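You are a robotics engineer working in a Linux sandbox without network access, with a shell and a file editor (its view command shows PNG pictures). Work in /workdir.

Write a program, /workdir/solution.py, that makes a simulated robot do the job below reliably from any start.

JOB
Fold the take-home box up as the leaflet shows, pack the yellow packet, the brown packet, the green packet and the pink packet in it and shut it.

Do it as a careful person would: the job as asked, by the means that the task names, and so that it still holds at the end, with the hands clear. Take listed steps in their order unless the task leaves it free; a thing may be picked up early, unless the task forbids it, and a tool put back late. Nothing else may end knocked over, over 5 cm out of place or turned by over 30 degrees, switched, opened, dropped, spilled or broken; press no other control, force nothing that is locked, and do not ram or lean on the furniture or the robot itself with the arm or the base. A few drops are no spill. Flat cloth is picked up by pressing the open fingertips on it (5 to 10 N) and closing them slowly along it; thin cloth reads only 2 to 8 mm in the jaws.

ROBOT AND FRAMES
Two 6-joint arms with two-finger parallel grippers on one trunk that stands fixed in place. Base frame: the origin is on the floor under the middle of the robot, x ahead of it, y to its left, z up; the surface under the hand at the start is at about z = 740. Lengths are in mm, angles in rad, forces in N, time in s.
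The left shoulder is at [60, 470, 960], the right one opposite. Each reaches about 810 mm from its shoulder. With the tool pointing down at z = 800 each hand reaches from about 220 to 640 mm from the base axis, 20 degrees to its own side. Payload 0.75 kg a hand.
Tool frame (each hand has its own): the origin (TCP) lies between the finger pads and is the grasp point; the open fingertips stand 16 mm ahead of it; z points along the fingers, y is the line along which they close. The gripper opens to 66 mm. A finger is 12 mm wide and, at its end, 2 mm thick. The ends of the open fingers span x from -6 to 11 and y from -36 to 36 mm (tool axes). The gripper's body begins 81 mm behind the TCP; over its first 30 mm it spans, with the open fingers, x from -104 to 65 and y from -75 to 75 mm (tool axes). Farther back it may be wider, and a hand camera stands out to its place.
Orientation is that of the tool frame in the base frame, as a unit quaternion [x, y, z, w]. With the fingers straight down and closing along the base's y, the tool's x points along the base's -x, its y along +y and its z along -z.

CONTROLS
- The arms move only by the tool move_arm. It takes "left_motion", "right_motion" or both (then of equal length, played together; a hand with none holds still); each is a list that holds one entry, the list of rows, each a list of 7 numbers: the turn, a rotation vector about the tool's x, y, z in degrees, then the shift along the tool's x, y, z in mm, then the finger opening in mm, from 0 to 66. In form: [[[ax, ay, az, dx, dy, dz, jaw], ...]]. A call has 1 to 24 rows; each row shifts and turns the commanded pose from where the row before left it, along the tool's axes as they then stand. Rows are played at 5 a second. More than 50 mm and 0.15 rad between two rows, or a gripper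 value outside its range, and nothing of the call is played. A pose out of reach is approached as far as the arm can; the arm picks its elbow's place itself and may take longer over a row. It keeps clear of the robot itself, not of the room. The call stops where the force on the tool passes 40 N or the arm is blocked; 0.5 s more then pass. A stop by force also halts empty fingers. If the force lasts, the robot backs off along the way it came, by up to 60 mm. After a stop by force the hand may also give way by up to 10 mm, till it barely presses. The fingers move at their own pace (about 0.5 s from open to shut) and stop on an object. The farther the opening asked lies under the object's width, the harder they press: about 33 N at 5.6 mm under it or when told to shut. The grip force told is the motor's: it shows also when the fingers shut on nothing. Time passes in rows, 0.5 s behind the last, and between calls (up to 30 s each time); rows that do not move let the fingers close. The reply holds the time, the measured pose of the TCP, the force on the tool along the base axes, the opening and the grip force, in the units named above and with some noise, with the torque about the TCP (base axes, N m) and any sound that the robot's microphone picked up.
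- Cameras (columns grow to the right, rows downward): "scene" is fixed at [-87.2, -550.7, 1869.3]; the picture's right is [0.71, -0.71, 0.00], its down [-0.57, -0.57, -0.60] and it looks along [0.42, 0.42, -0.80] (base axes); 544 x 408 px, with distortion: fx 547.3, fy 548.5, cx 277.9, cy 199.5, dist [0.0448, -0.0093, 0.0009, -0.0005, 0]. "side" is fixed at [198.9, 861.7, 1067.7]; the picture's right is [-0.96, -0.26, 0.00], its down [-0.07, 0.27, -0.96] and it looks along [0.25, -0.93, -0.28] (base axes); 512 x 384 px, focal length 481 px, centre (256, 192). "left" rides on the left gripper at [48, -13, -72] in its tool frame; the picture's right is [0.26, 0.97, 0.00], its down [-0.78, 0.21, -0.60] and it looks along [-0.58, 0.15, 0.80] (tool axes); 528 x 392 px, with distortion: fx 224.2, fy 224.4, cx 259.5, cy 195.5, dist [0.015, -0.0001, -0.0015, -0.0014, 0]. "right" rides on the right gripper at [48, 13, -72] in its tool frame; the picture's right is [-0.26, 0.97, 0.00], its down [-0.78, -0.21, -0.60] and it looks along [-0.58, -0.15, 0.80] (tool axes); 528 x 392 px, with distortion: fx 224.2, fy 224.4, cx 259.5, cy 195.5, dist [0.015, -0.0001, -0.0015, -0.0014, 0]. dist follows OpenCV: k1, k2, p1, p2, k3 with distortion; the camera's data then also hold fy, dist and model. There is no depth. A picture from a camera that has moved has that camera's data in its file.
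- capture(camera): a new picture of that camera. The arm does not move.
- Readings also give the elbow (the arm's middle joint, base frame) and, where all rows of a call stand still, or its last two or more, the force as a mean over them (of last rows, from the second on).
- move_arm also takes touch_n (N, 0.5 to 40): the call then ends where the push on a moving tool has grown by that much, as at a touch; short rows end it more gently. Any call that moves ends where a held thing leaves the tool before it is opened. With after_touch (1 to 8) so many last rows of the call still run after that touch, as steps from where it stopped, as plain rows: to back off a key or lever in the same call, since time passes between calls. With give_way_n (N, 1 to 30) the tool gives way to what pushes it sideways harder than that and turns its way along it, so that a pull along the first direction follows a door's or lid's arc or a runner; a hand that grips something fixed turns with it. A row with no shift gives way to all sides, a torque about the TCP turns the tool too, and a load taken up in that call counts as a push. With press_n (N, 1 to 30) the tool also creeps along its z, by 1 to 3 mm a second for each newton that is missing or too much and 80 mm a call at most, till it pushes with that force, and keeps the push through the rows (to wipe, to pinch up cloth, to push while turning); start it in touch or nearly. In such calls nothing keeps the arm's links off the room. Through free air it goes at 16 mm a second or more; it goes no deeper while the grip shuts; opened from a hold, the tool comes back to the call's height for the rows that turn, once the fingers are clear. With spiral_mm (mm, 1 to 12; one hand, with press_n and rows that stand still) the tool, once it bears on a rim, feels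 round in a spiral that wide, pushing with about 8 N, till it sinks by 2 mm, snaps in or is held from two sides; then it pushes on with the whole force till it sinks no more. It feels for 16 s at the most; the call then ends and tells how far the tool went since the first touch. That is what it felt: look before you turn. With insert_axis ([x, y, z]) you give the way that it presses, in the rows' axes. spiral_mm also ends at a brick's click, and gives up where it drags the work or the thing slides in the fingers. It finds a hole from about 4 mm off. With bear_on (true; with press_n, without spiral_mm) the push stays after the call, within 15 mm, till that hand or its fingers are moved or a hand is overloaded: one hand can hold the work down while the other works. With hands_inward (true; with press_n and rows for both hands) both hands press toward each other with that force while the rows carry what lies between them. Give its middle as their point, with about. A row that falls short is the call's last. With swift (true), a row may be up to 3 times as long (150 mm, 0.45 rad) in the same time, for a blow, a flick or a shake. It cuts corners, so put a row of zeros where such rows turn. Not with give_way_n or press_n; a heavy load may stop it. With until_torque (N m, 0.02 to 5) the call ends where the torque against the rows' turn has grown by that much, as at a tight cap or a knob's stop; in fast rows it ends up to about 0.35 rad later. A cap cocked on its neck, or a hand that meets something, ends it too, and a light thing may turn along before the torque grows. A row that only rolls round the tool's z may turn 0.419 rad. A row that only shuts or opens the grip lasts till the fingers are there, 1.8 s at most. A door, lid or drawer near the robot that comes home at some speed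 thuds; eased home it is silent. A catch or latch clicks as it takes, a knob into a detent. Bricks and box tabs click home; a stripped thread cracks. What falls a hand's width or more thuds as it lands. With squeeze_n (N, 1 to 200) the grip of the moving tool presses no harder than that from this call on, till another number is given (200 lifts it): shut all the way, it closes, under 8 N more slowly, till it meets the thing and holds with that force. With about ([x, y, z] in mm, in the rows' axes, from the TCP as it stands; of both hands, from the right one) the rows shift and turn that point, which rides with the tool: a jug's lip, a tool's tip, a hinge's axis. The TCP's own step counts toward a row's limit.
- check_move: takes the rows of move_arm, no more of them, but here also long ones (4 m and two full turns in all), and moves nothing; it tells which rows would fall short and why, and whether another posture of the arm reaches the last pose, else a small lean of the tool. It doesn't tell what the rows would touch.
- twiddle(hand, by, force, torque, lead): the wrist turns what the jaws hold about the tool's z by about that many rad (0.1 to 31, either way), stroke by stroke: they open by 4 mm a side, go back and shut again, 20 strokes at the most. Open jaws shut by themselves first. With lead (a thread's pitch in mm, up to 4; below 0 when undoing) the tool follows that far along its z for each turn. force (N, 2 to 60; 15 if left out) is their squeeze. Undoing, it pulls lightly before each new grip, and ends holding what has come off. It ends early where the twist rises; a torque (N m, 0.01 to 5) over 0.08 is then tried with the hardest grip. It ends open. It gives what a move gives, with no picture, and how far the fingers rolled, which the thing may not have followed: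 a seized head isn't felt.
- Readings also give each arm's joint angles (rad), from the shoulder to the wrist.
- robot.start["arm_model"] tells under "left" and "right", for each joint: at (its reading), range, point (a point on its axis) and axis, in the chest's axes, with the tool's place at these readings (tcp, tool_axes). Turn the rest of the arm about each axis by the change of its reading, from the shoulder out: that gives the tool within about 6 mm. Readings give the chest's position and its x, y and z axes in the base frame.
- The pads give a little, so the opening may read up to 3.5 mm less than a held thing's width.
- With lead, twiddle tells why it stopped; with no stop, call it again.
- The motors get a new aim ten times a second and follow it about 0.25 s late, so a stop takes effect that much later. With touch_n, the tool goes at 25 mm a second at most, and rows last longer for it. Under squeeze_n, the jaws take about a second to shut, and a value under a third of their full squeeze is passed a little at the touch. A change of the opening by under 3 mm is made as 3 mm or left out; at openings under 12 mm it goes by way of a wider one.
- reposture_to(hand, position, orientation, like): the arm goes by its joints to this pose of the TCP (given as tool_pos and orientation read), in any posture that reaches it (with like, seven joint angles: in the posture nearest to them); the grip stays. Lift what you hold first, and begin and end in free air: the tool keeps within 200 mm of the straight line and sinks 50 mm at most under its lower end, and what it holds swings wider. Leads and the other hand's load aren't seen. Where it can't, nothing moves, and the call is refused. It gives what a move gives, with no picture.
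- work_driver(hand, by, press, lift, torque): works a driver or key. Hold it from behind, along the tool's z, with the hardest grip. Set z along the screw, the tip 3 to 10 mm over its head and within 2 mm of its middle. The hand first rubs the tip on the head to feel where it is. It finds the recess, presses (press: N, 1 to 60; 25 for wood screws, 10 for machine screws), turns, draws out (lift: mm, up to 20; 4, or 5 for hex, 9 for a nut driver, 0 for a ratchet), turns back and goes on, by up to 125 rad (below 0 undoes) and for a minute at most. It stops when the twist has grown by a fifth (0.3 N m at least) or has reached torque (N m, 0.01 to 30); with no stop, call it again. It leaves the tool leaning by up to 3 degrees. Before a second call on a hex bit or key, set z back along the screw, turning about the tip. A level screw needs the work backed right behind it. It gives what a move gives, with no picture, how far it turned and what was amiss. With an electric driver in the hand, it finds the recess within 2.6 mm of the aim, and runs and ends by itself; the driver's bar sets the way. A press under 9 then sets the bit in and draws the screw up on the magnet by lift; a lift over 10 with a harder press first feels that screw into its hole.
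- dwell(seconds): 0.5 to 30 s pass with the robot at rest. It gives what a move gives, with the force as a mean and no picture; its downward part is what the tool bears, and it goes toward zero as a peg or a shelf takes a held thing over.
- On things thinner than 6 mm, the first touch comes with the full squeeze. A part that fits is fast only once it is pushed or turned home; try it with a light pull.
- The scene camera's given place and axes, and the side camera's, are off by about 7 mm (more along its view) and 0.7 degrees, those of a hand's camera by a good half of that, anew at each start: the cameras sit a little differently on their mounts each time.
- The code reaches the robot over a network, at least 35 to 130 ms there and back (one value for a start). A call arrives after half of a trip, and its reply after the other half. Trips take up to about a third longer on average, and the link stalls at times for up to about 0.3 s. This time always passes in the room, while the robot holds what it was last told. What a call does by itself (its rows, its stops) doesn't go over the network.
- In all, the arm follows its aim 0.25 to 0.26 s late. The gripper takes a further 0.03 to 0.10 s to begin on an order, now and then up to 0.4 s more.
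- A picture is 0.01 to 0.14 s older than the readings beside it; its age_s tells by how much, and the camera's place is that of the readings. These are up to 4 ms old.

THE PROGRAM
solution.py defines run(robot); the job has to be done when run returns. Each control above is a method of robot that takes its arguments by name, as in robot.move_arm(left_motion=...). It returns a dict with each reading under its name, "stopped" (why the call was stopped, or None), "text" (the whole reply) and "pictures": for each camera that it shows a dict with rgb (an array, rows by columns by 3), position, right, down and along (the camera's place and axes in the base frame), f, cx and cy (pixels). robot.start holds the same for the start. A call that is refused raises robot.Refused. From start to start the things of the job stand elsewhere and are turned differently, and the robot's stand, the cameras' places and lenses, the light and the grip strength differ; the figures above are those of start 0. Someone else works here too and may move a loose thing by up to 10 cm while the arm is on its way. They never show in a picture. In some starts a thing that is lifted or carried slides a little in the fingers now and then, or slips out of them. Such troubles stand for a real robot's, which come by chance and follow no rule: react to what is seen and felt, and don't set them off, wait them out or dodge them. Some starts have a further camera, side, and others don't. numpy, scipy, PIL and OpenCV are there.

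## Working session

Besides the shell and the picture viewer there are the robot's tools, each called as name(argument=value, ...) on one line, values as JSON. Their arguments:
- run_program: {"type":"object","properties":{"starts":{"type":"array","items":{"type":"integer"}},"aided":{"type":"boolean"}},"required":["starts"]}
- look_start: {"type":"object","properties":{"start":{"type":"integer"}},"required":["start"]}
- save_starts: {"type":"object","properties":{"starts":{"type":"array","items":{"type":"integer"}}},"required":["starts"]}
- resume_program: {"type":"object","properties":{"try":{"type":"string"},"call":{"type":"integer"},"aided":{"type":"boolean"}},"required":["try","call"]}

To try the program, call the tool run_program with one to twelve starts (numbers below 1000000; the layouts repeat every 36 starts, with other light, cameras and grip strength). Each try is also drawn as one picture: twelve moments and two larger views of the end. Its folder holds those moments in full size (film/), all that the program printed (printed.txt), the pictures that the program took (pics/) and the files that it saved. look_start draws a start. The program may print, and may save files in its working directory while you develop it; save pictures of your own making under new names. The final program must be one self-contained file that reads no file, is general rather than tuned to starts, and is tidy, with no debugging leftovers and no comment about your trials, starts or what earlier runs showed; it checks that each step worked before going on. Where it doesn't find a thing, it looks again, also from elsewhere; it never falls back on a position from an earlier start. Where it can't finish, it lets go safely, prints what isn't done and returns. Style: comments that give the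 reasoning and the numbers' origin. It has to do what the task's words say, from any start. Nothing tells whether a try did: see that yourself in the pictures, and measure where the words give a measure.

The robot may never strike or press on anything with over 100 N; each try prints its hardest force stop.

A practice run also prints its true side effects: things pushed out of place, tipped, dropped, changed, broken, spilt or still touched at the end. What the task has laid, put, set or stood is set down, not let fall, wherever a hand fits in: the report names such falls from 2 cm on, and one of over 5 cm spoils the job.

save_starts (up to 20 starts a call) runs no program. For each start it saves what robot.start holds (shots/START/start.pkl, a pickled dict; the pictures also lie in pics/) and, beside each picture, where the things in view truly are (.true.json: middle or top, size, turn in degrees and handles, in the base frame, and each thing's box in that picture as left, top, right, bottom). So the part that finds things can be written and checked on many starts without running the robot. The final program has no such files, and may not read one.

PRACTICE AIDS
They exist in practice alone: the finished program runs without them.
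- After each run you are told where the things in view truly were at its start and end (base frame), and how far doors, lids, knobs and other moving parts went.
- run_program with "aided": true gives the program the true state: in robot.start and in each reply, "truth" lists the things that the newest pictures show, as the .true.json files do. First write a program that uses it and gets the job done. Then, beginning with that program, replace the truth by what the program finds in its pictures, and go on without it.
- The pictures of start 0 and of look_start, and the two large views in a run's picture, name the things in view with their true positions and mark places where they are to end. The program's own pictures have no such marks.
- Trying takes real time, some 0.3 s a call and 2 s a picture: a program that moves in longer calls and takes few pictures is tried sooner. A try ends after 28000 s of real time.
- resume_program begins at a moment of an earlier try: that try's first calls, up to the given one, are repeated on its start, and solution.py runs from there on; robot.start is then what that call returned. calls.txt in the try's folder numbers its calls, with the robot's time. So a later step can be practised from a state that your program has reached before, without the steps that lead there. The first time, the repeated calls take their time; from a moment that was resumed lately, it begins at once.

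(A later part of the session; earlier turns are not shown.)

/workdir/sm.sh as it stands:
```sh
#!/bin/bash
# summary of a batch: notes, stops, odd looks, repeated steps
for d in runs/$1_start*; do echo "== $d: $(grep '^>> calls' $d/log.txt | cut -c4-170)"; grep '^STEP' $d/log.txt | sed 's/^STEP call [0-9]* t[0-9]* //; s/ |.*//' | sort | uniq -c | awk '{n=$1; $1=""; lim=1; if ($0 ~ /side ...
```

run_program(starts=[26,27,28,29,30,31,32,33], aided=true)

```text
start 26: the program ran to its end; ended at 659 s after 411 calls; force stops 0; side effects: take home box is still touched; picture: runs/070_start26/film.png
truly, at the start (base frame, mm): take-home box middle [354.0, 75.0, 741.0], turned 5.0 degrees; packet middle [329.0, -146.0, 754.0], turned -90.0 degrees; take-home box inside top [353.0, 77.0, 743.0], turned 5.0 degrees; packet middle [383.0, -187.0, 752.0], turned -91.0 degrees; packet middle [438.0, -243.0, 752.0], turned 90.0 degrees; packet middle [558.0, -193.0, 752.0], turned -85.0 degrees; take-home box back wall middle [344.0, 183.0, 741.0], turned to -0.0 degrees (shut 90.0, open 0.0); take-home box left side middle [241.0, 65.0, 741.0], turned to 0.0 degrees (shut 90.0, open 0.0); take-home box left back ear middle [231.0, 172.0, 741.0], turned to 0.0 degrees (shut 90.0, open 0.0); take-home box right side middle [466.0, 85.0, 741.0], turned to 0.0 degrees (shut 90.0, open 0.0); take-home box front wall middle [364.0, -33.0, 741.0], turned to -0.0 degrees (shut 90.0, open 0.0); take-home box right back ear middle [456.0, 193.0, 741.0], turned to 0.0 degrees (shut 90.0, open 0.0); take-home box wall top middle [366.0, -58.0, 741.0], turned to -0.0 degrees (shut 90.0, open 0.0); take-home box left front ear middle [251.0, -45.0, 741.0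], turned to -0.0 degrees (shut 90.0, open 0.0); take-home box lid middle [334.0, 285.0, 741.0], turned to 0.0 degrees (shut 90.0, open 0.0); take-home box inner wall middle [368.0, -82.0, 741.0], turned to -0.0 degrees (shut 90.0, open 0.0)
truly, at the end (base frame, mm): take-home box middle [375.0, 2.0, 741.0], turned 4.0 degrees; packet middle [285.0, -210.0, 752.0], turned -46.0 degrees; take-home box inside top [375.0, 4.0, 743.0], turned 4.0 degrees; packet middle [428.0, -226.0, 752.0], turned -165.0 degrees; packet middle [433.0, -290.0, 752.0], turned 0.0 degrees; packet middle [558.0, -193.0, 752.0], turned -85.0 degrees; take-home box inner wall middle [382.0, -117.0, 803.0], turned to 4.9 degrees (shut 90.0, open 0.0); take-home box back wall middle [368.0, 110.0, 742.0], turned to 0.2 degrees (shut 90.0, open 0.0); take-home box left back ear middle [300.0, 82.0, 765.0], turned to 85.6 degrees (shut 90.0, open 0.0); take-home box right back ear middle [438.0, 92.0, 765.0], turned to 84.7 degrees (shut 90.0, open 0.0); take-home box wall top middle [382.0, -112.0, 779.0], turned to 22.4 degrees (shut 90.0, open 0.0); take-home box left side middle [282.0, -4.0, 763.0], turned to 85.5 degrees (shut 90.0, open 0.0); take-home box right side middle [467.0, 8.0, 763.0], turned to 86.0 degrees (shut 90.0, open 0.0); take-home box front wall middle [381.0, -98.0, 759.0], turned to 51.6 degrees (shut 90.0, open 0.0); take-home box left front ear middle [314.0, -88.0, 765.0], turned to 85.1 degrees (shut 90.0, open 0.0); take-home box right front ear middle [446.0, -79.0, 765.0], turned to 85.0 degrees (shut 90.0, open 0.0)
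truly, parts that move: take-home box back wall turns from 90 (shut) to 0 (open) degrees: -0 at the start, -1.1 to 0.7 on the way, 0.2 at the end; take-home box left side turns from 90 (shut) to 0 (open) degrees: 0 at the start, 0 to 158.4 on the way, 85.5 at the end; take-home box left back ear turns from 90 (shut) to 0 (open) degrees: 0 at the start, -71 to 150.8 on the way, 85.6 at the end; take-home box right side turns from 90 (shut) to 0 (open) degrees: 0 at the start, 0 to 160.7 on the way, 86 at the end; take-home box front wall turns from 90 (shut) to 0 (open) degrees: -0 at the start, -0.1 to 90.8 on the way, 51.6 at the end; take-home box right back ear turns from 90 (shut) to 0 (open) degrees: 0 at the start, -78.2 to 149.3 on the way, 84.7 at the end; take-home box wall top turns from 90 (shut) to 0 (open) degrees: -0 at the start, -0 to 51 on the way, 22.4 at the end; take-home box left front ear turns from 90 (shut) to 0 (open) degrees: -0 at the start, -71.1 to 149.6 on the way, 85.1 at the end
too many
STOPPED by hook
calls 411 t659 steps 25 last: fold the front wall | T[375 2 3] ns=86 nfe=85 nbe=86 fs=86 ffe=85 fbe=85 fw=52 wt=22 iw=5

start 27: the program ran to its end; ended at 960 s after 634 calls; force stops 0; side effects: none; picture: runs/070_start27/film.png
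truly, at the start (base frame, mm): take-home box middle [489.0, 206.0, 741.0], turned 20.0 degrees; packet middle [340.0, -56.0, 752.0], turned -127.0 degrees; take-home box inside top [489.0, 207.0, 743.0], turned 20.0 degrees; packet middle [432.0, -177.0, 752.0], turned -83.0 degrees; packet middle [520.0, -98.0, 752.0], turned -85.0 degrees; packet middle [640.0, -99.0, 752.0], turned -164.0 degrees; take-home box left front ear middle [422.0, 63.0, 741.0], turned to -0.0 degrees (shut 90.0, open 0.0); take-home box left side middle [383.0, 166.0, 741.0], turned to 0.0 degrees (shut 90.0, open 0.0); take-home box inner wall middle [544.0, 58.0, 741.0], turned to 0.0 degrees (shut 90.0, open 0.0); take-home box wall top middle [536.0, 81.0, 741.0], turned to -0.0 degrees (shut 90.0, open 0.0); take-home box left back ear middle [346.0, 267.0, 741.0], turned to 0.0 degrees (shut 90.0, open 0.0); take-home box front wall middle [527.0, 104.0, 741.0], turned to -0.0 degrees (shut 90.0, open 0.0); take-home box back wall middle [452.0, 307.0, 741.0], turned to -0.0 degrees (shut 90.0, open 0.0); take-home box left lid wing middle [318.0, 371.0, 741.0], turned to 0.0 degrees (shut 90.0, open 0.0)
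truly, at the end (base frame, mm): take-home box middle [381.0, -81.0, 741.0], turned -1.0 degrees; packet middle [440.0, -78.0, 755.0], turned 89.0 degrees; take-home box inside top [381.0, -79.0, 743.0], turned -1.0 degrees; packet middle [405.0, -76.0, 755.0], turned -88.0 degrees; packet middle [372.0, -77.0, 755.0], turned 91.0 degrees; packet middle [326.0, -77.0, 755.0], turned -90.0 degrees; take-home box wall top middle [380.0, -165.0, 785.0], turned to 85.8 degrees (shut 90.0, open 0.0); take-home box front wall middle [380.0, -168.0, 763.0], turned to 89.4 degrees (shut 90.0, open 0.0); take-home box right front ear middle [444.0, -165.0, 763.0], turned to 89.6 degrees (shut 90.0, open 0.0); take-home box inner wall middle [380.0, -161.0, 764.0], turned to 94.6 degrees (shut 90.0, open 0.0); take-home box lid flap middle [380.0, -157.0, 761.0], turned to 82.8 degrees (shut 90.0, open 0.0); take-home box left front ear middle [315.0, -164.0, 763.0], turned to 89.5 degrees (shut 90.0, open 0.0); take-home box lid middle [381.0, -74.0, 781.0], turned to 95.1 degrees (shut 90.0, open 0.0); take-home box right side middle [473.0, -82.0, 763.0], turned to 89.9 degrees (shut 90.0, open 0.0); take-home box right lid wing middle [468.0, -77.0, 765.0], turned to 92.1 degrees (shut 90.0, open 0.0); take-home box left side middle [290.0, -80.0, 763.0], turned to 89.6 degrees (shut 90.0, open 0.0)
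truly, parts that move: take-home box left front ear turns from 90 (shut) to 0 (open) degrees: -0 at the start, -74.1 to 150.4 on the way, 89.5 at the end; take-home box left side turns from 90 (shut) to 0 (open) degrees: 0 at the start, 0 to 159.4 on the way, 89.6 at the end; take-home box inner wall turns from 90 (shut) to 0 (open) degrees: 0 at the start, 0 to 109 on the way, 94.6 at the end; take-home box wall top turns from 90 (shut) to 0 (open) degrees: -0 at the start, -0 to 97.1 on the way, 85.8 at the end; take-home box left back ear turns from 90 (shut) to 0 (open) degrees: 0 at the start, -74 to 150.4 on the way, 89.3 at the end; take-home box front wall turns from 90 (shut) to 0 (open) degrees: -0 at the start, -0.1 to 90.4 on the way, 89.4 at the end; take-home box back wall turns from 90 (shut) to 0 (open) degrees: -0 at the start, -1.2 to 90.6 on the way, 87.2 at the end; take-home box left lid wing turns from 90 (shut) to 0 (open) degrees: 0 at the start, 0 to 158.2 on the way, 89.4 at the end
The box is folded, packed and shut.
calls 634 t960 steps 44 last: None | T[381 -81 -1] ns=90 nfe=90 nbe=89 fs=90 ffe=90 fbe=89 fw=89 wt=86 iw=95 bw=87 l=95 nwg=89 fwg=92 fl=83

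start 28: the program ran to its end; ended at 889 s after 560 calls; force stops 0; side effects: none; picture: runs/070_start28/film.png
truly, at the start (base frame, mm): take-home box middle [422.0, 109.0, 741.0], turned 16.0 degrees; packet middle [342.0, -274.0, 752.0], turned -63.0 degrees; take-home box inside top [422.0, 111.0, 743.0], turned 16.0 degrees; packet middle [443.0, -288.0, 752.0], turned -92.0 degrees; packet middle [520.0, -201.0, 752.0], turned -77.0 degrees; packet middle [680.0, -226.0, 752.0], turned 30.0 degrees; take-home box left side middle [313.0, 78.0, 741.0], turned to 0.0 degrees (shut 90.0, open 0.0); take-home box left back ear middle [285.0, 182.0, 741.0], turned to 0.0 degrees (shut 90.0, open 0.0); take-home box left front ear middle [344.0, -28.0, 741.0], turned to -0.0 degrees (shut 90.0, open 0.0); take-home box back wall middle [393.0, 213.0, 741.0], turned to -0.0 degrees (shut 90.0, open 0.0); take-home box front wall middle [452.0, 5.0, 741.0], turned to -0.0 degrees (shut 90.0, open 0.0); take-home box wall top middle [458.0, -19.0, 741.0], turned to -0.0 degrees (shut 90.0, open 0.0); take-home box inner wall middle [465.0, -43.0, 741.0], turned to 0.0 degrees (shut 90.0, open 0.0); take-home box right side middle [531.0, 140.0, 741.0], turned to 0.0 degrees (shut 90.0, open 0.0); take-home box left lid wing middle [265.0, 287.0, 741.0], turned to 0.0 degrees (shut 90.0, open 0.0); take-home box lid middle [365.0, 312.0, 741.0], turned to 0.0 degrees (shut 90.0, open 0.0)
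truly, at the end (base frame, mm): take-home box middle [386.0, -78.0, 741.0], turned 0.0 degrees; packet middle [445.0, -80.0, 755.0], turned -91.0 degrees; take-home box inside top [386.0, -76.0, 743.0], turned 0.0 degrees; packet middle [407.0, -77.0, 755.0], turned -90.0 degrees; packet middle [369.0, -73.0, 755.0], turned -90.0 degrees; packet middle [331.0, -71.0, 755.0], turned -90.0 degrees; take-home box wall top middle [386.0, -162.0, 784.0], turned to 92.0 degrees (shut 90.0, open 0.0); take-home box front wall middle [386.0, -165.0, 763.0], turned to 89.3 degrees (shut 90.0, open 0.0); take-home box inner wall middle [386.0, -158.0, 763.0], turned to 87.1 degrees (shut 90.0, open 0.0); take-home box right front ear middle [450.0, -161.0, 763.0], turned to 89.5 degrees (shut 90.0, open 0.0); take-home box lid flap middle [386.0, -153.0, 761.0], turned to 84.4 degrees (shut 90.0, open 0.0); take-home box left front ear middle [321.0, -162.0, 763.0], turned to 89.5 degrees (shut 90.0, open 0.0); take-home box lid middle [385.0, -71.0, 781.0], turned to 95.1 degrees (shut 90.0, open 0.0); take-home box right side middle [477.0, -78.0, 763.0], turned to 90.0 degrees (shut 90.0, open 0.0); take-home box right lid wing middle [472.0, -73.0, 765.0], turned to 91.8 degrees (shut 90.0, open 0.0); take-home box left side middle [294.0, -78.0, 763.0], turned to 89.6 degrees (shut 90.0, open 0.0)
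truly, parts that move: take-home box left side turns from 90 (shut) to 0 (open) degrees: 0 at the start, 0 to 158.8 on the way, 89.6 at the end; take-home box left back ear turns from 90 (shut) to 0 (open) degrees: 0 at the start, -72.3 to 150 on the way, 89.3 at the end; take-home box left front ear turns from 90 (shut) to 0 (open) degrees: -0 at the start, -72.3 to 149.9 on the way, 89.5 at the end; take-home box back wall turns from 90 (shut) to 0 (open) degrees: -0 at the start, -0.7 to 90.6 on the way, 87.2 at the end; take-home box front wall turns from 90 (shut) to 0 (open) degrees: -0 at the start, -0.1 to 90.6 on the way, 89.3 at the end; take-home box wall top turns from 90 (shut) to 0 (open) degrees: -0 at the start, -0 to 97.8 on the way, 92 at the end; take-home box inner wall turns from 90 (shut) to 0 (open) degrees: 0 at the start, 0 to 109.2 on the way, 87.1 at the end; take-home box right side turns from 90 (shut) to 0 (open) degrees: 0 at the start, 0 to 160.8 on the way, 90 at the end
The box is folded, packed and shut.
calls 560 t889 steps 41 last: None | T[386 -78 0] ns=90 nfe=90 nbe=89 fs=90 ffe=90 fbe=89 fw=89 wt=92 iw=87 bw=87 l=95 nwg=92 fwg=92 fl=84

start 29: the program ran to its end; ended at 193 s after 153 calls; force stops 26, the hardest at 40 N; side effects: none; picture: runs/070_start29/film.png
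truly, at the start (base frame, mm): take-home box middle [417.0, 67.0, 741.0], turned -11.0 degrees; packet middle [335.0, -285.0, 752.0], turned -65.0 degrees; take-home box inside top [417.0, 69.0, 743.0], turned -11.0 degrees; packet middle [706.0, -198.0, 752.0], turned 88.0 degrees; packet middle [497.0, -137.0, 752.0], turned -179.0 degrees; packet middle [547.0, -226.0, 752.0], turned -144.0 degrees; take-home box left side middle [305.0, 89.0, 741.0], turned to 0.0 degrees (shut 90.0, open 0.0); take-home box left front ear middle [284.0, -19.0, 741.0], turned to -0.0 degrees (shut 90.0, open 0.0); take-home box front wall middle [396.0, -39.0, 741.0], turned to -0.0 degrees (shut 90.0, open 0.0); take-home box wall top middle [391.0, -64.0, 741.0], turned to 0.0 degrees (shut 90.0, open 0.0); take-home box inner wall middle [386.0, -88.0, 741.0], turned to 0.0 degrees (shut 90.0, open 0.0); take-home box left back ear middle [327.0, 194.0, 741.0], turned to 0.0 degrees (shut 90.0, open 0.0); take-home box back wall middle [437.0, 173.0, 741.0], turned to 0.0 degrees (shut 90.0, open 0.0); take-home box right side middle [528.0, 45.0, 741.0], turned to 0.0 degrees (shut 90.0, open 0.0); take-home box right front ear middle [506.0, -63.0, 741.0], turned to -0.0 degrees (shut 90.0, open 0.0); take-home box right back ear middle [548.0, 151.0, 741.0], turned to 0.0 degrees (shut 90.0, open 0.0)
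truly, at the end (base frame, mm): take-home box middle [417.0, 67.0, 741.0], turned -11.0 degrees; packet middle [335.0, -285.0, 752.0], turned -65.0 degrees; take-home box inside top [417.0, 69.0, 743.0], turned -11.0 degrees; packet middle [706.0, -198.0, 752.0], turned 88.0 degrees; packet middle [497.0, -137.0, 752.0], turned -179.0 degrees; packet middle [547.0, -226.0, 752.0], turned -144.0 degrees; take-home box left lid wing middle [356.0, 297.0, 741.0], turned to 0.0 degrees (shut 90.0, open 0.0); take-home box lid middle [457.0, 274.0, 741.0], turned to 0.0 degrees (shut 90.0, open 0.0); take-home box left back ear middle [327.0, 194.0, 741.0], turned to 0.0 degrees (shut 90.0, open 0.0); take-home box lid flap middle [476.0, 371.0, 741.0], turned to 0.0 degrees (shut 90.0, open 0.0); take-home box inner wall middle [386.0, -88.0, 741.0], turned to 0.0 degrees (shut 90.0, open 0.0); take-home box back wall middle [437.0, 173.0, 741.0], turned to 0.0 degrees (shut 90.0, open 0.0); take-home box wall top middle [391.0, -64.0, 741.0], turned to 0.0 degrees (shut 90.0, open 0.0); take-home box right front ear middle [506.0, -63.0, 741.0], turned to -0.0 degrees (shut 90.0, open 0.0); take-home box front wall middle [396.0, -39.0, 741.0], turned to -0.0 degrees (shut 90.0, open 0.0); take-home box right lid wing middle [559.0, 257.0, 741.0], turned to 0.0 degrees (shut 90.0, open 0.0)
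truly, parts that move: take-home box left side turns from 90 (shut) to 0 (open) degrees: 0 at the start, 0 to 0 on the way, 0 at the end; take-home box left front ear turns from 90 (shut) to 0 (open) degrees: -0 at the start, -0 to -0 on the way, -0 at the end; take-home box front wall turns from 90 (shut) to 0 (open) degrees: -0 at the start, -0 to -0 on the way, -0 at the end; take-home box wall top turns from 90 (shut) to 0 (open) degrees: 0 at the start, 0 to 0 on the way, 0 at the end; take-home box inner wall turns from 90 (shut) to 0 (open) degrees: 0 at the start, 0 to 0 on the way, 0 at the end; take-home box left back ear turns from 90 (shut) to 0 (open) degrees: 0 at the start, 0 to 0 on the way, 0 at the end; take-home box back wall turns from 90 (shut) to 0 (open) degrees: 0 at the start, 0 to 0 on the way, 0 at the end; take-home box right side turns from 90 (shut) to 0 (open) degrees: 0 at the start, 0 to 0 on the way, 0 at the end
ght hand): the force on the tool passed its limit at 40 N (the readings are from after the stop); the commanded pose is now the measured one
While withdrawing: stopped in row 4 (right hand): the force on the tool passed its limit at 40 N (the readings are from after the stop); the commanded pose is now the measured one
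Trouble when trying to move the green packet aside: stopped in row 3 (right hand): the force on the tool passed its limit at 40 N (the readings are from after the stop); the commanded pose is now the measured one
While withdrawing: stopped in row 4 (right hand): the force on the tool passed its limit at 40 N (the readings are from after the stop); the commanded pose is now the measured one
While withdrawing: stopped in row 4 (right hand): the force on the tool passed its limit at 40 N (the readings are from after the stop); the commanded pose is now the measured one
While withdrawing: stopped in row 4 (right hand): the force on the tool passed its limit at 40 N (the readings are from after the stop); the commanded pose is now the measured one
Trouble when trying to move the green packet aside: stopped in row 6 (right hand): the force on the tool passed its limit at 40 N (the readings are from after the stop); the commanded pose is now the measured one
While withdrawing: stopped in row 5 (right hand): the force on the tool passed its limit at 40 N (the readings are from after the stop); the commanded pose is now the measured one
While withdrawing: stopped in row 4 (right hand): the force on the tool passed its limit at 40 N (the readings are from after the stop); the commanded pose is now the measured one
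While withdrawing: stopped in row 4 (right hand): the force on the tool passed its limit at 40 N (the readings are from after the stop); the commanded pose is now the measured one
Trouble when trying to move the green packet aside: stopped in row 4 (right hand): the force on the tool passed its limit at 40 N (the readings are from after the stop); the commanded pose is now the measured one
While withdrawing: stopped in row 4 (right hand): the force on the tool passed its limit at 40 N (the readings are from after the stop); the commanded pose is now the measured one
While withdrawing: stopped in row 4 (right hand): the force on the tool passed its limit at 40 N (the readings are from after the stop); the commanded pose is now the measured one
too many
STOPPED by hook
calls 153 t193 steps 10 last: move the green packet aside | T[417 67 -11]

start 30: the program ran to its end; ended at 894 s after 586 calls; force stops 0; side effects: none; picture: runs/070_start30/film.png
truly, at the start (base frame, mm): take-home box middle [422.0, 157.0, 741.0], turned 19.0 degrees; packet middle [336.0, -171.0, 752.0], turned -131.0 degrees; take-home box inside top [422.0, 159.0, 743.0], turned 19.0 degrees; packet middle [423.0, -124.0, 752.0], turned -90.0 degrees; packet middle [494.0, -119.0, 752.0], turned -100.0 degrees; packet middle [667.0, -120.0, 752.0], turned 46.0 degrees; take-home box back wall middle [387.0, 260.0, 741.0], turned to -0.0 degrees (shut 90.0, open 0.0); take-home box left side middle [315.0, 121.0, 741.0], turned to 0.0 degrees (shut 90.0, open 0.0); take-home box left back ear middle [281.0, 223.0, 741.0], turned to 0.0 degrees (shut 90.0, open 0.0); take-home box right side middle [529.0, 194.0, 741.0], turned to 0.0 degrees (shut 90.0, open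 0.0); take-home box front wall middle [457.0, 55.0, 741.0], turned to -0.0 degrees (shut 90.0, open 0.0); take-home box right back ear middle [495.0, 296.0, 741.0], turned to 0.0 degrees (shut 90.0, open 0.0); take-home box lid middle [354.0, 358.0, 741.0], turned to 0.0 degrees (shut 90.0, open 0.0); take-home box left front ear middle [351.0, 17.0, 741.0], turned to -0.0 degrees (shut 90.0, open 0.0); take-home box wall top middle [465.0, 31.0, 741.0], turned to -0.0 degrees (shut 90.0, open 0.0); take-home box left lid wing middle [255.0, 327.0, 741.0], turned to 0.0 degrees (shut 90.0, open 0.0)
truly, at the end (base frame, mm): take-home box middle [390.0, -78.0, 741.0], turned -1.0 degrees; packet middle [452.0, -76.0, 755.0], turned -92.0 degrees; take-home box inside top [390.0, -77.0, 743.0], turned -1.0 degrees; packet middle [409.0, -70.0, 755.0], turned -90.0 degrees; packet middle [372.0, -74.0, 755.0], turned 91.0 degrees; packet middle [333.0, -71.0, 755.0], turned 90.0 degrees; take-home box wall top middle [388.0, -162.0, 785.0], turned to 89.1 degrees (shut 90.0, open 0.0); take-home box front wall middle [388.0, -165.0, 763.0], turned to 89.3 degrees (shut 90.0, open 0.0); take-home box inner wall middle [388.0, -158.0, 763.0], turned to 90.0 degrees (shut 90.0, open 0.0); take-home box right front ear middle [453.0, -163.0, 763.0], turned to 89.5 degrees (shut 90.0, open 0.0); take-home box lid flap middle [388.0, -154.0, 761.0], turned to 84.5 degrees (shut 90.0, open 0.0); take-home box left front ear middle [324.0, -161.0, 763.0], turned to 89.5 degrees (shut 90.0, open 0.0); take-home box lid middle [390.0, -71.0, 781.0], turned to 95.1 degrees (shut 90.0, open 0.0); take-home box right side middle [481.0, -80.0, 763.0], turned to 89.6 degrees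 (shut 90.0, open 0.0); take-home box right lid wing middle [476.0, -75.0, 765.0], turned to 92.5 degrees (shut 90.0, open 0.0); take-home box left side middle [298.0, -77.0, 763.0], turned to 89.8 degrees (shut 90.0, open 0.0)
truly, parts that move: take-home box back wall turns from 90 (shut) to 0 (open) degrees: -0 at the start, -1.2 to 90.6 on the way, 87.2 at the end; take-home box left side turns from 90 (shut) to 0 (open) degrees: 0 at the start, 0 to 158.4 on the way, 89.8 at the end; take-home box left back ear turns from 90 (shut) to 0 (open) degrees: 0 at the start, -71 to 150.3 on the way, 89.3 at the end; take-home box right side turns from 90 (shut) to 0 (open) degrees: 0 at the start, 0 to 160.5 on the way, 89.6 at the end; take-home box front wall turns from 90 (shut) to 0 (open) degrees: -0 at the start, -0.1 to 90.5 on the way, 89.3 at the end; take-home box right back ear turns from 90 (shut) to 0 (open) degrees: 0 at the start, -77.6 to 148.8 on the way, 89.3 at the end; take-home box lid turns from 90 (shut) to 0 (open) degrees: 0 at the start, -0.8 to 95.1 on the way, 95.1 at the end; take-home box left front ear turns from 90 (shut) to 0 (open) degrees: -0 at the start, -71 to 150.2 on the way, 89.5 at the end
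The box is folded, packed and shut.
calls 586 t894 steps 42 last: None | T[390 -78 -1] ns=90 nfe=90 nbe=89 fs=90 ffe=90 fbe=89 fw=89 wt=89 iw=90 bw=87 l=95 nwg=91 fwg=92 fl=84

start 31: the program ran to its end; ended at 916 s after 592 calls; force stops 1, the hardest at 45 N; side effects: none; picture: runs/070_start31/film.png
truly, at the start (base frame, mm): take-home box middle [483.0, 201.0, 742.0], turned -12.0 degrees; packet middle [422.0, -170.0, 752.0], turned -102.0 degrees; take-home box inside top [483.0, 203.0, 743.0], turned -12.0 degrees; packet middle [299.0, 3.0, 752.0], turned -98.0 degrees; packet middle [580.0, -53.0, 752.0], turned -97.0 degrees; packet middle [598.0, -189.0, 752.0], turned 29.0 degrees; take-home box left side middle [372.0, 224.0, 742.0], turned to -0.0 degrees (shut 90.0, open 0.0); take-home box left back ear middle [394.0, 329.0, 742.0], turned to 0.0 degrees (shut 90.0, open 0.0); take-home box left front ear middle [350.0, 116.0, 742.0], turned to -0.0 degrees (shut 90.0, open 0.0); take-home box back wall middle [505.0, 307.0, 742.0], turned to -0.1 degrees (shut 90.0, open 0.0); take-home box front wall middle [461.0, 95.0, 742.0], turned to -0.0 degrees (shut 90.0, open 0.0); take-home box wall top middle [456.0, 71.0, 742.0], turned to 0.0 degrees (shut 90.0, open 0.0); take-home box inner wall middle [451.0, 47.0, 742.0], turned to 0.0 degrees (shut 90.0, open 0.0); take-home box left lid wing middle [425.0, 432.0, 741.0], turned to 0.0 degrees (shut 90.0, open 0.0); take-home box right side middle [594.0, 178.0, 742.0], turned to -0.0 degrees (shut 90.0, open 0.0); take-home box lid middle [525.0, 408.0, 741.0], turned to 0.1 degrees (shut 90.0, open 0.0)
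truly, at the end (base frame, mm): take-home box middle [387.0, -78.0, 741.0], turned 0.0 degrees; packet middle [445.0, -68.0, 755.0], turned 89.0 degrees; take-home box inside top [386.0, -76.0, 743.0], turned 0.0 degrees; packet middle [410.0, -75.0, 755.0], turned 90.0 degrees; packet middle [376.0, -80.0, 755.0], turned -92.0 degrees; packet middle [331.0, -73.0, 755.0], turned -83.0 degrees; take-home box wall top middle [387.0, -161.0, 785.0], turned to 84.8 degrees (shut 90.0, open 0.0); take-home box front wall middle [387.0, -165.0, 763.0], turned to 89.3 degrees (shut 90.0, open 0.0); take-home box inner wall middle [387.0, -157.0, 764.0], turned to 94.3 degrees (shut 90.0, open 0.0); take-home box right front ear middle [451.0, -161.0, 763.0], turned to 89.6 degrees (shut 90.0, open 0.0); take-home box lid flap middle [387.0, -153.0, 761.0], turned to 84.4 degrees (shut 90.0, open 0.0); take-home box left front ear middle [322.0, -161.0, 763.0], turned to 89.5 degrees (shut 90.0, open 0.0); take-home box lid middle [386.0, -71.0, 781.0], turned to 95.1 degrees (shut 90.0, open 0.0); take-home box right side middle [478.0, -77.0, 763.0], turned to 91.0 degrees (shut 90.0, open 0.0); take-home box right lid wing middle [473.0, -72.0, 765.0], turned to 90.9 degrees (shut 90.0, open 0.0); take-home box left side middle [295.0, -78.0, 763.0], turned to 89.6 degrees (shut 90.0, open 0.0)
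truly, parts that move: take-home box left side turns from 90 (shut) to 0 (open) degrees: -0 at the start, -0 to 157.6 on the way, 89.6 at the end; take-home box left back ear turns from 90 (shut) to 0 (open) degrees: 0 at the start, -68.2 to 150.7 on the way, 89.5 at the end; take-home box left front ear turns from 90 (shut) to 0 (open) degrees: -0 at the start, -68.2 to 149.9 on the way, 89.5 at the end; take-home box back wall turns from 90 (shut) to 0 (open) degrees: -0.1 at the start, -0.9 to 90.6 on the way, 87.2 at the end; take-home box front wall turns from 90 (shut) to 0 (open) degrees: -0 at the start, -0.1 to 90.1 on the way, 89.3 at the end; take-home box wall top turns from 90 (shut) to 0 (open) degrees: 0 at the start, 0 to 97.8 on the way, 84.8 at the end; take-home box inner wall turns from 90 (shut) to 0 (open) degrees: 0 at the start, 0 to 110 on the way, 94.3 at the end; take-home box left lid wing turns from 90 (shut) to 0 (open) degrees: 0 at the start, 0 to 155.4 on the way, 88.1 at the end
Trouble when trying to fold the near wing up: stopped in row 3 (left hand): the force on the tool passed its limit at 45 N (the readings are from after the stop); the commanded pose is now the measured one
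The box is folded, packed and shut.
calls 592 t916 steps 41 last: None | T[387 -78 0] ns=90 nfe=90 nbe=90 fs=91 ffe=90 fbe=89 fw=89 wt=85 iw=94 bw=87 l=95 nwg=88 fwg=91 fl=84

start 32: the program ran to its end; ended at 1168 s after 768 calls; force stops 1, the hardest at 40 N; side effects: none; picture: runs/070_start32/film.png
truly, at the start (base frame, mm): take-home box middle [367.0, 197.0, 741.0], turned 22.0 degrees; packet middle [335.0, -88.0, 752.0], turned -88.0 degrees; take-home box inside top [366.0, 199.0, 743.0], turned 22.0 degrees; packet middle [395.0, -83.0, 752.0], turned 93.0 degrees; packet middle [476.0, -86.0, 752.0], turned 120.0 degrees; packet middle [586.0, -87.0, 752.0], turned 70.0 degrees; take-home box front wall middle [407.0, 96.0, 741.0], turned to -0.0 degrees (shut 90.0, open 0.0); take-home box right side middle [472.0, 239.0, 741.0], turned to 0.0 degrees (shut 90.0, open 0.0); take-home box left side middle [262.0, 155.0, 741.0], turned to 0.0 degrees (shut 90.0, open 0.0); take-home box back wall middle [327.0, 298.0, 741.0], turned to -0.0 degrees (shut 90.0, open 0.0); take-home box wall top middle [417.0, 73.0, 741.0], turned to -0.0 degrees (shut 90.0, open 0.0); take-home box inner wall middle [426.0, 51.0, 741.0], turned to 0.0 degrees (shut 90.0, open 0.0); take-home box right front ear middle [513.0, 136.0, 741.0], turned to -0.0 degrees (shut 90.0, open 0.0); take-home box left front ear middle [303.0, 53.0, 741.0], turned to -0.0 degrees (shut 90.0, open 0.0); take-home box right back ear middle [432.0, 339.0, 741.0], turned to 0.0 degrees (shut 90.0, open 0.0); take-home box left back ear middle [222.0, 255.0, 741.0], turned to 0.0 degrees (shut 90.0, open 0.0)
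truly, at the end (base frame, mm): take-home box middle [381.0, -90.0, 741.0], turned -1.0 degrees; packet middle [438.0, -86.0, 755.0], turned 95.0 degrees; take-home box inside top [381.0, -89.0, 743.0], turned -1.0 degrees; packet middle [402.0, -85.0, 755.0], turned 90.0 degrees; packet middle [363.0, -84.0, 755.0], turned -85.0 degrees; packet middle [325.0, -89.0, 755.0], turned 89.0 degrees; take-home box wall top middle [379.0, -174.0, 785.0], turned to 82.0 degrees (shut 90.0, open 0.0); take-home box front wall middle [379.0, -177.0, 763.0], turned to 89.4 degrees (shut 90.0, open 0.0); take-home box inner wall middle [379.0, -170.0, 764.0], turned to 97.1 degrees (shut 90.0, open 0.0); take-home box right front ear middle [444.0, -175.0, 763.0], turned to 89.6 degrees (shut 90.0, open 0.0); take-home box lid flap middle [380.0, -165.0, 761.0], turned to 84.4 degrees (shut 90.0, open 0.0); take-home box left front ear middle [315.0, -173.0, 763.0], turned to 89.5 degrees (shut 90.0, open 0.0); take-home box lid middle [381.0, -83.0, 781.0], turned to 95.1 degrees (shut 90.0, open 0.0); take-home box right side middle [472.0, -92.0, 763.0], turned to 90.6 degrees (shut 90.0, open 0.0); take-home box right lid wing middle [467.0, -87.0, 765.0], turned to 92.5 degrees (shut 90.0, open 0.0); take-home box left side middle [289.0, -89.0, 763.0], turned to 89.6 degrees (shut 90.0, open 0.0)
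truly, parts that move: take-home box front wall turns from 90 (shut) to 0 (open) degrees: -0 at the start, -0.1 to 90.6 on the way, 89.4 at the end; take-home box right side turns from 90 (shut) to 0 (open) degrees: 0 at the start, 0 to 160.9 on the way, 90.6 at the end; take-home box left side turns from 90 (shut) to 0 (open) degrees: 0 at the start, 0 to 157.2 on the way, 89.6 at the end; take-home box back wall turns from 90 (shut) to 0 (open) degrees: -0 at the start, -1.1 to 90.6 on the way, 87.2 at the end; take-home box wall top turns from 90 (shut) to 0 (open) degrees: -0 at the start, -0 to 97.7 on the way, 82 at the end; take-home box inner wall turns from 90 (shut) to 0 (open) degrees: 0 at the start, -3.7 to 109.2 on the way, 97.1 at the end; take-home box right front ear turns from 90 (shut) to 0 (open) degrees: -0 at the start, -78.8 to 149.4 on the way, 89.6 at the end; take-home box left front ear turns from 90 (shut) to 0 (open) degrees: -0 at the start, -66.9 to 149.9 on the way, 89.5 at the end
Trouble when trying to fold the front wall: stopped in row 5 (right hand): the force on the tool passed its limit at 40 N (the readings are from after the stop); the commanded pose is now the measured one
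The box is folded, packed and shut.
calls 768 t1168 steps 52 last: None | T[381 -90 -1] ns=90 nfe=90 nbe=89 fs=91 ffe=90 fbe=89 fw=89 wt=82 iw=97 bw=87 l=95 nwg=89 fwg=92 fl=84

start 33: the program ran to its end; ended at 838 s after 542 calls; force stops 0; side effects: none; picture: runs/070_start33/film.png
truly, at the start (base frame, mm): take-home box middle [395.0, 68.0, 741.0], turned 7.0 degrees; packet middle [289.0, -234.0, 752.0], turned -115.0 degrees; take-home box inside top [394.0, 70.0, 743.0], turned 7.0 degrees; packet middle [375.0, -189.0, 752.0], turned -92.0 degrees; packet middle [619.0, -105.0, 752.0], turned 82.0 degrees; packet middle [458.0, -209.0, 752.0], turned 71.0 degrees; take-home box left side middle [282.0, 55.0, 741.0], turned to 0.0 degrees (shut 90.0, open 0.0); take-home box front wall middle [407.0, -39.0, 741.0], turned to -0.0 degrees (shut 90.0, open 0.0); take-home box left front ear middle [295.0, -54.0, 741.0], turned to -0.0 degrees (shut 90.0, open 0.0); take-home box back wall middle [382.0, 176.0, 741.0], turned to -0.0 degrees (shut 90.0, open 0.0); take-home box wall top middle [410.0, -64.0, 741.0], turned to -0.0 degrees (shut 90.0, open 0.0); take-home box left back ear middle [270.0, 162.0, 741.0], turned to 0.0 degrees (shut 90.0, open 0.0); take-home box inner wall middle [413.0, -88.0, 741.0], turned to 0.0 degrees (shut 90.0, open 0.0); take-home box right side middle [507.0, 81.0, 741.0], turned to 0.0 degrees (shut 90.0, open 0.0); take-home box right front ear middle [520.0, -28.0, 741.0], turned to -0.0 degrees (shut 90.0, open 0.0); take-home box right back ear middle [494.0, 188.0, 741.0], turned to 0.0 degrees (shut 90.0, open 0.0)
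truly, at the end (base frame, mm): take-home box middle [384.0, -80.0, 741.0], turned -1.0 degrees; packet middle [444.0, -78.0, 755.0], turned -90.0 degrees; take-home box inside top [384.0, -78.0, 743.0], turned -1.0 degrees; packet middle [412.0, -78.0, 755.0], turned -89.0 degrees; packet middle [367.0, -64.0, 755.0], turned 94.0 degrees; packet middle [327.0, -76.0, 755.0], turned 90.0 degrees; take-home box wall top middle [383.0, -163.0, 785.0], turned to 86.0 degrees (shut 90.0, open 0.0); take-home box front wall middle [383.0, -166.0, 763.0], turned to 89.3 degrees (shut 90.0, open 0.0); take-home box inner wall middle [383.0, -159.0, 764.0], turned to 93.0 degrees (shut 90.0, open 0.0); take-home box right front ear middle [447.0, -164.0, 762.0], turned to 89.6 degrees (shut 90.0, open 0.0); take-home box lid flap middle [384.0, -155.0, 761.0], turned to 84.5 degrees (shut 90.0, open 0.0); take-home box left front ear middle [319.0, -162.0, 763.0], turned to 89.5 degrees (shut 90.0, open 0.0); take-home box lid middle [385.0, -72.0, 781.0], turned to 95.1 degrees (shut 90.0, open 0.0); take-home box right side middle [475.0, -81.0, 763.0], turned to 91.2 degrees (shut 90.0, open 0.0); take-home box right lid wing middle [471.0, -76.0, 765.0], turned to 92.4 degrees (shut 90.0, open 0.0); take-home box left side middle [293.0, -78.0, 763.0], turned to 89.6 degrees (shut 90.0, open 0.0)
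truly, parts that move: take-home box left side turns from 90 (shut) to 0 (open) degrees: 0 at the start, 0 to 159.2 on the way, 89.6 at the end; take-home box front wall turns from 90 (shut) to 0 (open) degrees: -0 at the start, -0.1 to 90.5 on the way, 89.3 at the end; take-home box left front ear turns from 90 (shut) to 0 (open) degrees: -0 at the start, -73.6 to 150.2 on the way, 89.5 at the end; take-home box back wall turns from 90 (shut) to 0 (open) degrees: -0 at the start, -0.9 to 90.6 on the way, 87.2 at the end; take-home box wall top turns from 90 (shut) to 0 (open) degrees: -0 at the start, -0 to 97.7 on the way, 86 at the end; take-home box left back ear turns from 90 (shut) to 0 (open) degrees: 0 at the start, -73.5 to 150.5 on the way, 89.3 at the end; take-home box inner wall turns from 90 (shut) to 0 (open) degrees: 0 at the start, 0 to 109.9 on the way, 93 at the end; take-home box right side turns from 90 (shut) to 0 (open) degrees: 0 at the start, 0 to 160.8 on the way, 91.2 at the end
The box is folded, packed and shut.
calls 542 t838 steps 39 last: None | T[384 -80 -1] ns=90 nfe=90 nbe=89 fs=91 ffe=90 fbe=89 fw=89 wt=86 iw=93 bw=87 l=95 nwg=90 fwg=92 fl=84
```

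```bash
cd /workdir && ls && sh sm.sh 070 | head -80
```

```text
__pycache__
b.sh
dev
drag.pkl
ed.py
lg.py
lib.py
mont.py
pics
runs
shots
sm.sh
solution.py
src
start0
t1.py
t10.py
t11.py
t12.py
t13.py
t14.py
t15.py
t16.py
t17.py
t18.py
t19.py
t2.py
t20.py
t21.py
t22.py
t23.py
t24.py
t25.py
t26.py
t27.py
t28.py
t3.py
t4.py
t5.py
t6.py
t7.py
t8.py
t9.py
truthutil.py
v
== runs/070_start26: calls 411 t659 steps 25 last: fold the front wall | T[375 2 3] ns=86 nfe=85 nbe=86 fs=86 ffe=85 fbe=85 fw=52 wt=22 iw=5
   x9 fold the front wall;
>> too many
>> STOPPED by hook
== runs/070_start27: calls 634 t960 steps 44 last: None | T[381 -81 -1] ns=90 nfe=90 nbe=89 fs=90 ffe=90 fbe=89 fw=89 wt=86 iw=95 bw=87 l=95 nwg=89 fwg=92 fl=83
   x6 look into the tray;   x2 pack the pink packet;
     !! 327 stopped in row 3 (right hand): the held thing left the tool; 
== runs/070_start28: calls 560 t889 steps 41 last: None | T[386 -78 0] ns=90 nfe=90 nbe=89 fs=90 ffe=90 fbe=89 fw=89 wt=92 iw=87 bw=87 l=95 nwg=92 fwg=92 fl=84
   x3 fold the far side up;   x6 look into the tray;   x2 pack the pink packet;
     !! 274 stopped in row 3 (right hand): the held thing left the tool; 
     MISS 460 right 62 [543 -190 868]
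== runs/070_start29: calls 153 t193 steps 10 last: move the green packet aside | T[417 67 -11] 
   x9 move the green packet aside;
     MISS 21 right 2 [508 -139 868]
>> Trouble when trying to move the green packet aside: the green packet doesn't keep still
     MISS 41 right 100 [516 -139 917]
     !! 42 stopped in row 4 (right hand): the force on the tool passed its limit at 40 N 
>> While withdrawing: stopped in row 4 (right hand): the force on the tool passed its limit at 40 N 
     MISS 44 right 13 [476 -165 876]
     MISS 45 right 125 [494 -160 922]
     !! 45 stopped in row 4 (right hand): the arm was blocked; 
== runs/070_start30: calls 586 t894 steps 42 last: None | T[390 -78 -1] ns=90 nfe=90 nbe=89 fs=90 ffe=90 fbe=89 fw=89 wt=89 iw=90 bw=87 l=95 nwg=91 fwg=92 fl=84
   x6 look into the tray;   x2 pack the pink packet;
     !! 298 stopped in row 3 (right hand): the held thing left the tool; 
== runs/070_start31: calls 592 t916 steps 41 last: None | T[387 -78 0] ns=90 nfe=90 nbe=90 fs=91 ffe=90 fbe=89 fw=89 wt=85 iw=94 bw=87 l=95 nwg=88 fwg=91 fl=84
   x3 fold the near wing up;
     !! 298 stopped in row 3 (right hand): the held thing left the tool; 
     !! 369 stopped in row 3 (left hand): the force on the tool passed its limit at 45 N 
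>> Trouble when trying to fold the near wing up: stopped in row 3 (left hand): the force on the tool passed its limit at 45 N 
== runs/070_start32: calls 768 t1168 steps 52 last: None | T[381 -90 -1] ns=90 nfe=90 nbe=89 fs=91 ffe=90 fbe=89 fw=89 wt=82 iw=97 bw=87 l=95 nwg=89 fwg=92 fl=84
   x6 fold the front wall;   x2 move the brown packet aside;   x2 move the pink packet aside;   x5 move the yellow packet aside;   x4 slide the blank into reach;
     !! 419 stopped in row 5 (right hand): the force on the tool passed its limit at 40 N 
>> Trouble when trying to fold the front wall: stopped in row 5 (right hand): the force on the tool passed its limit at 40 N 
     !! 441 stopped in row 6 (right hand): the held thing left the tool; 
     !! 467 stopped in row 4 (right hand): the held thing left the tool; 
     !! 470 stopped in row 3 (right hand): the held thing left the tool; 
== runs/070_start33: calls 542 t838 steps 39 last: None | T[384 -80 -1] ns=90 nfe=90 nbe=89 fs=91 ffe=90 fbe=89 fw=89 wt=86 iw=93 bw=87 l=95 nwg=90 fwg=92 fl=84
```

```bash
cd /workdir && python3 lg.py 070_start29 | head -60
```

```text
STEP call 0 t0 find the things 
  SURVEY [417.3 64.9 -11.8] [0.3 -2.1 -0.8] table [251 -382] leaflet [676 151 -3] {'yellow': '[331 -285 114]', 'brown': '[706 -205 88]', 'green': '[494 -139 0]', 'pink': '[544 -230 36]'} sightings 9
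STEP call 14 t18 move the green packet aside 
     MISS 21 right 2 [508 -139 868]
>> Trouble when trying to move the green packet aside: the green packet doesn't keep still
     MISS 41 right 100 [516 -139 917]
     !! 42 stopped in row 4 (right hand): the force on the tool passed its limit at 40 N (the readings are from after the stop); t
>> While withdrawing: stopped in row 4 (right hand): the force on the tool passed its limit at 40 N (the readings are from after the stop); the commanded pose is now the measured one
     MISS 44 right 13 [476 -165 876]
     MISS 45 right 125 [494 -160 922]
     !! 45 stopped in row 4 (right hand): the arm was blocked; the commanded pose is now the measured one ['stopped in row 4 (righ
>> While withdrawing: stopped in row 4 (right hand): the arm was blocked; the commanded pose is now the measured one
     MISS 48 right 110 [484 -169 904]
     !! 48 stopped in row 4 (right hand): the arm was blocked; the commanded pose is now the measured one ['stopped in row 4 (righ
>> While withdrawing: stopped in row 4 (right hand): the arm was blocked; the commanded pose is now the measured one
  LOOK 51 q=0.87 [418.8 66.0 -11.8] err[1.8 -1.0 -0.8] 
STEP call 51 t79 move the green packet aside 
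     MISS 52 right 29 [510 -137 868]
     MISS 63 right 95 [522 -128 868]
     !! 63 stopped in row 6 (right hand): the force on the tool passed its limit at 40 N (the readings are from after the stop); t
>> Trouble when trying to move the green packet aside: stopped in row 6 (right hand): the force on the tool passed its limit at 40 N (the readings are from after the stop); the commanded pose is now the measured one
     MISS 65 right 14 [472 -161 882]
     MISS 66 right 128 [489 -155 928]
     !! 66 stopped in row 4 (right hand): the force on the tool passed its limit at 40 N (the readings are from after the stop); t
>> While withdrawing: stopped in row 4 (right hand): the force on the tool passed its limit at 40 N (the readings are from after the stop); the commanded pose is now the measured one
     MISS 69 right 111 [480 -162 902]
     !! 69 stopped in row 5 (right hand): the arm was blocked; the commanded pose is now the measured one ['stopped in row 5 (righ
>> While withdrawing: stopped in row 5 (right hand): the arm was blocked; the commanded pose is now the measured one
     MISS 72 right 118 [482 -162 909]
     !! 72 stopped in row 5 (right hand): the force on the tool passed its limit at 40 N (the readings are from after the stop); t
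>> While withdrawing: stopped in row 5 (right hand): the force on the tool passed its limit at 40 N (the readings are from after the stop); the commanded pose is now the measured one
  LOOK 75 q=0.88 [418.7 66.0 -11.7] err[1.7 -1.0 -0.7] 
STEP call 75 t108 move the green packet aside 
     MISS 76 right 95 [522 -128 868]
     !! 76 stopped in row 4 (right hand): the force on the tool passed its limit at 40 N (the readings are from after the stop); t
>> Trouble when trying to move the green packet aside: stopped in row 4 (right hand): the force on the tool passed its limit at 40 N (the readings are from after the stop); the commanded pose is now the measured one
     MISS 78 right 5 [460 -164 863]
     MISS 79 right 118 [482 -158 908]
     !! 79 stopped in row 4 (right hand): the force on the tool passed its limit at 40 N (the readings are from after the stop); t
>> While withdrawing: stopped in row 4 (right hand): the force on the tool passed its limit at 40 N (the readings are from after the stop); the commanded pose is now the measured one
     MISS 82 right 113 [481 -163 907]
     !! 82 stopped in row 4 (right hand): the force on the tool passed its limit at 40 N (the readings are from after the stop); t
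>> While withdrawing: stopped in row 4 (right hand): the force on the tool passed its limit at 40 N (the readings are from after the stop); the commanded pose is now the measured one
     MISS 84 right 10 [469 -161 880]
     MISS 85 right 125 [490 -159 926]
     !! 85 stopped in row 4 (right hand): the force on the tool passed its limit at 40 N (the readings are from after the stop); t
>> While withdrawing: stopped in row 4 (right hand): the force on the tool passed its limit at 40 N (the readings are from after the stop); the commanded pose is now the measured one
  LOOK 88 q=0.76 [418.8 64.4 -11.7] err[1.8 -2.6 -0.7] 
STEP call 88 t122 move the green packet aside 
     MISS 89 right 95 [522 -128 868]
     !! 89 stopped in row 5 (right hand): the force on the tool passed its limit at 40 N (the readings are from after the stop); t
>> Trouble when trying to move the green packet aside: stopped in row 5 (right hand): the force on the tool passed its limit at 40 N (the readings are from after the stop); the commanded pose is now the measured one
     MISS 91 right 6 [464 -161 874]
     MISS 92 right 129 [486 -159 919]
     !! 92 stopped in row 4 (right hand): the force on the tool passed its limit at 40 N (the readings are from after the stop); t
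>> While withdrawing: stopped in row 4 (right hand): the force on the tool passed its limit at 40 N (the readings are from after the stop); the commanded pose is now the measured one
     MISS 94 right 13 [472 -157 888]
     MISS 95 right 124 [492 -157 934]
     !! 95 stopped in row 4 (right hand): the force on the tool passed its limit at 40 N (the readings are from after the stop); t
>> While withdrawing: stopped in row 4 (right hand): the force on the tool passed its limit at 40 N (the readings are from after the stop); the commanded pose is now the measured one
```

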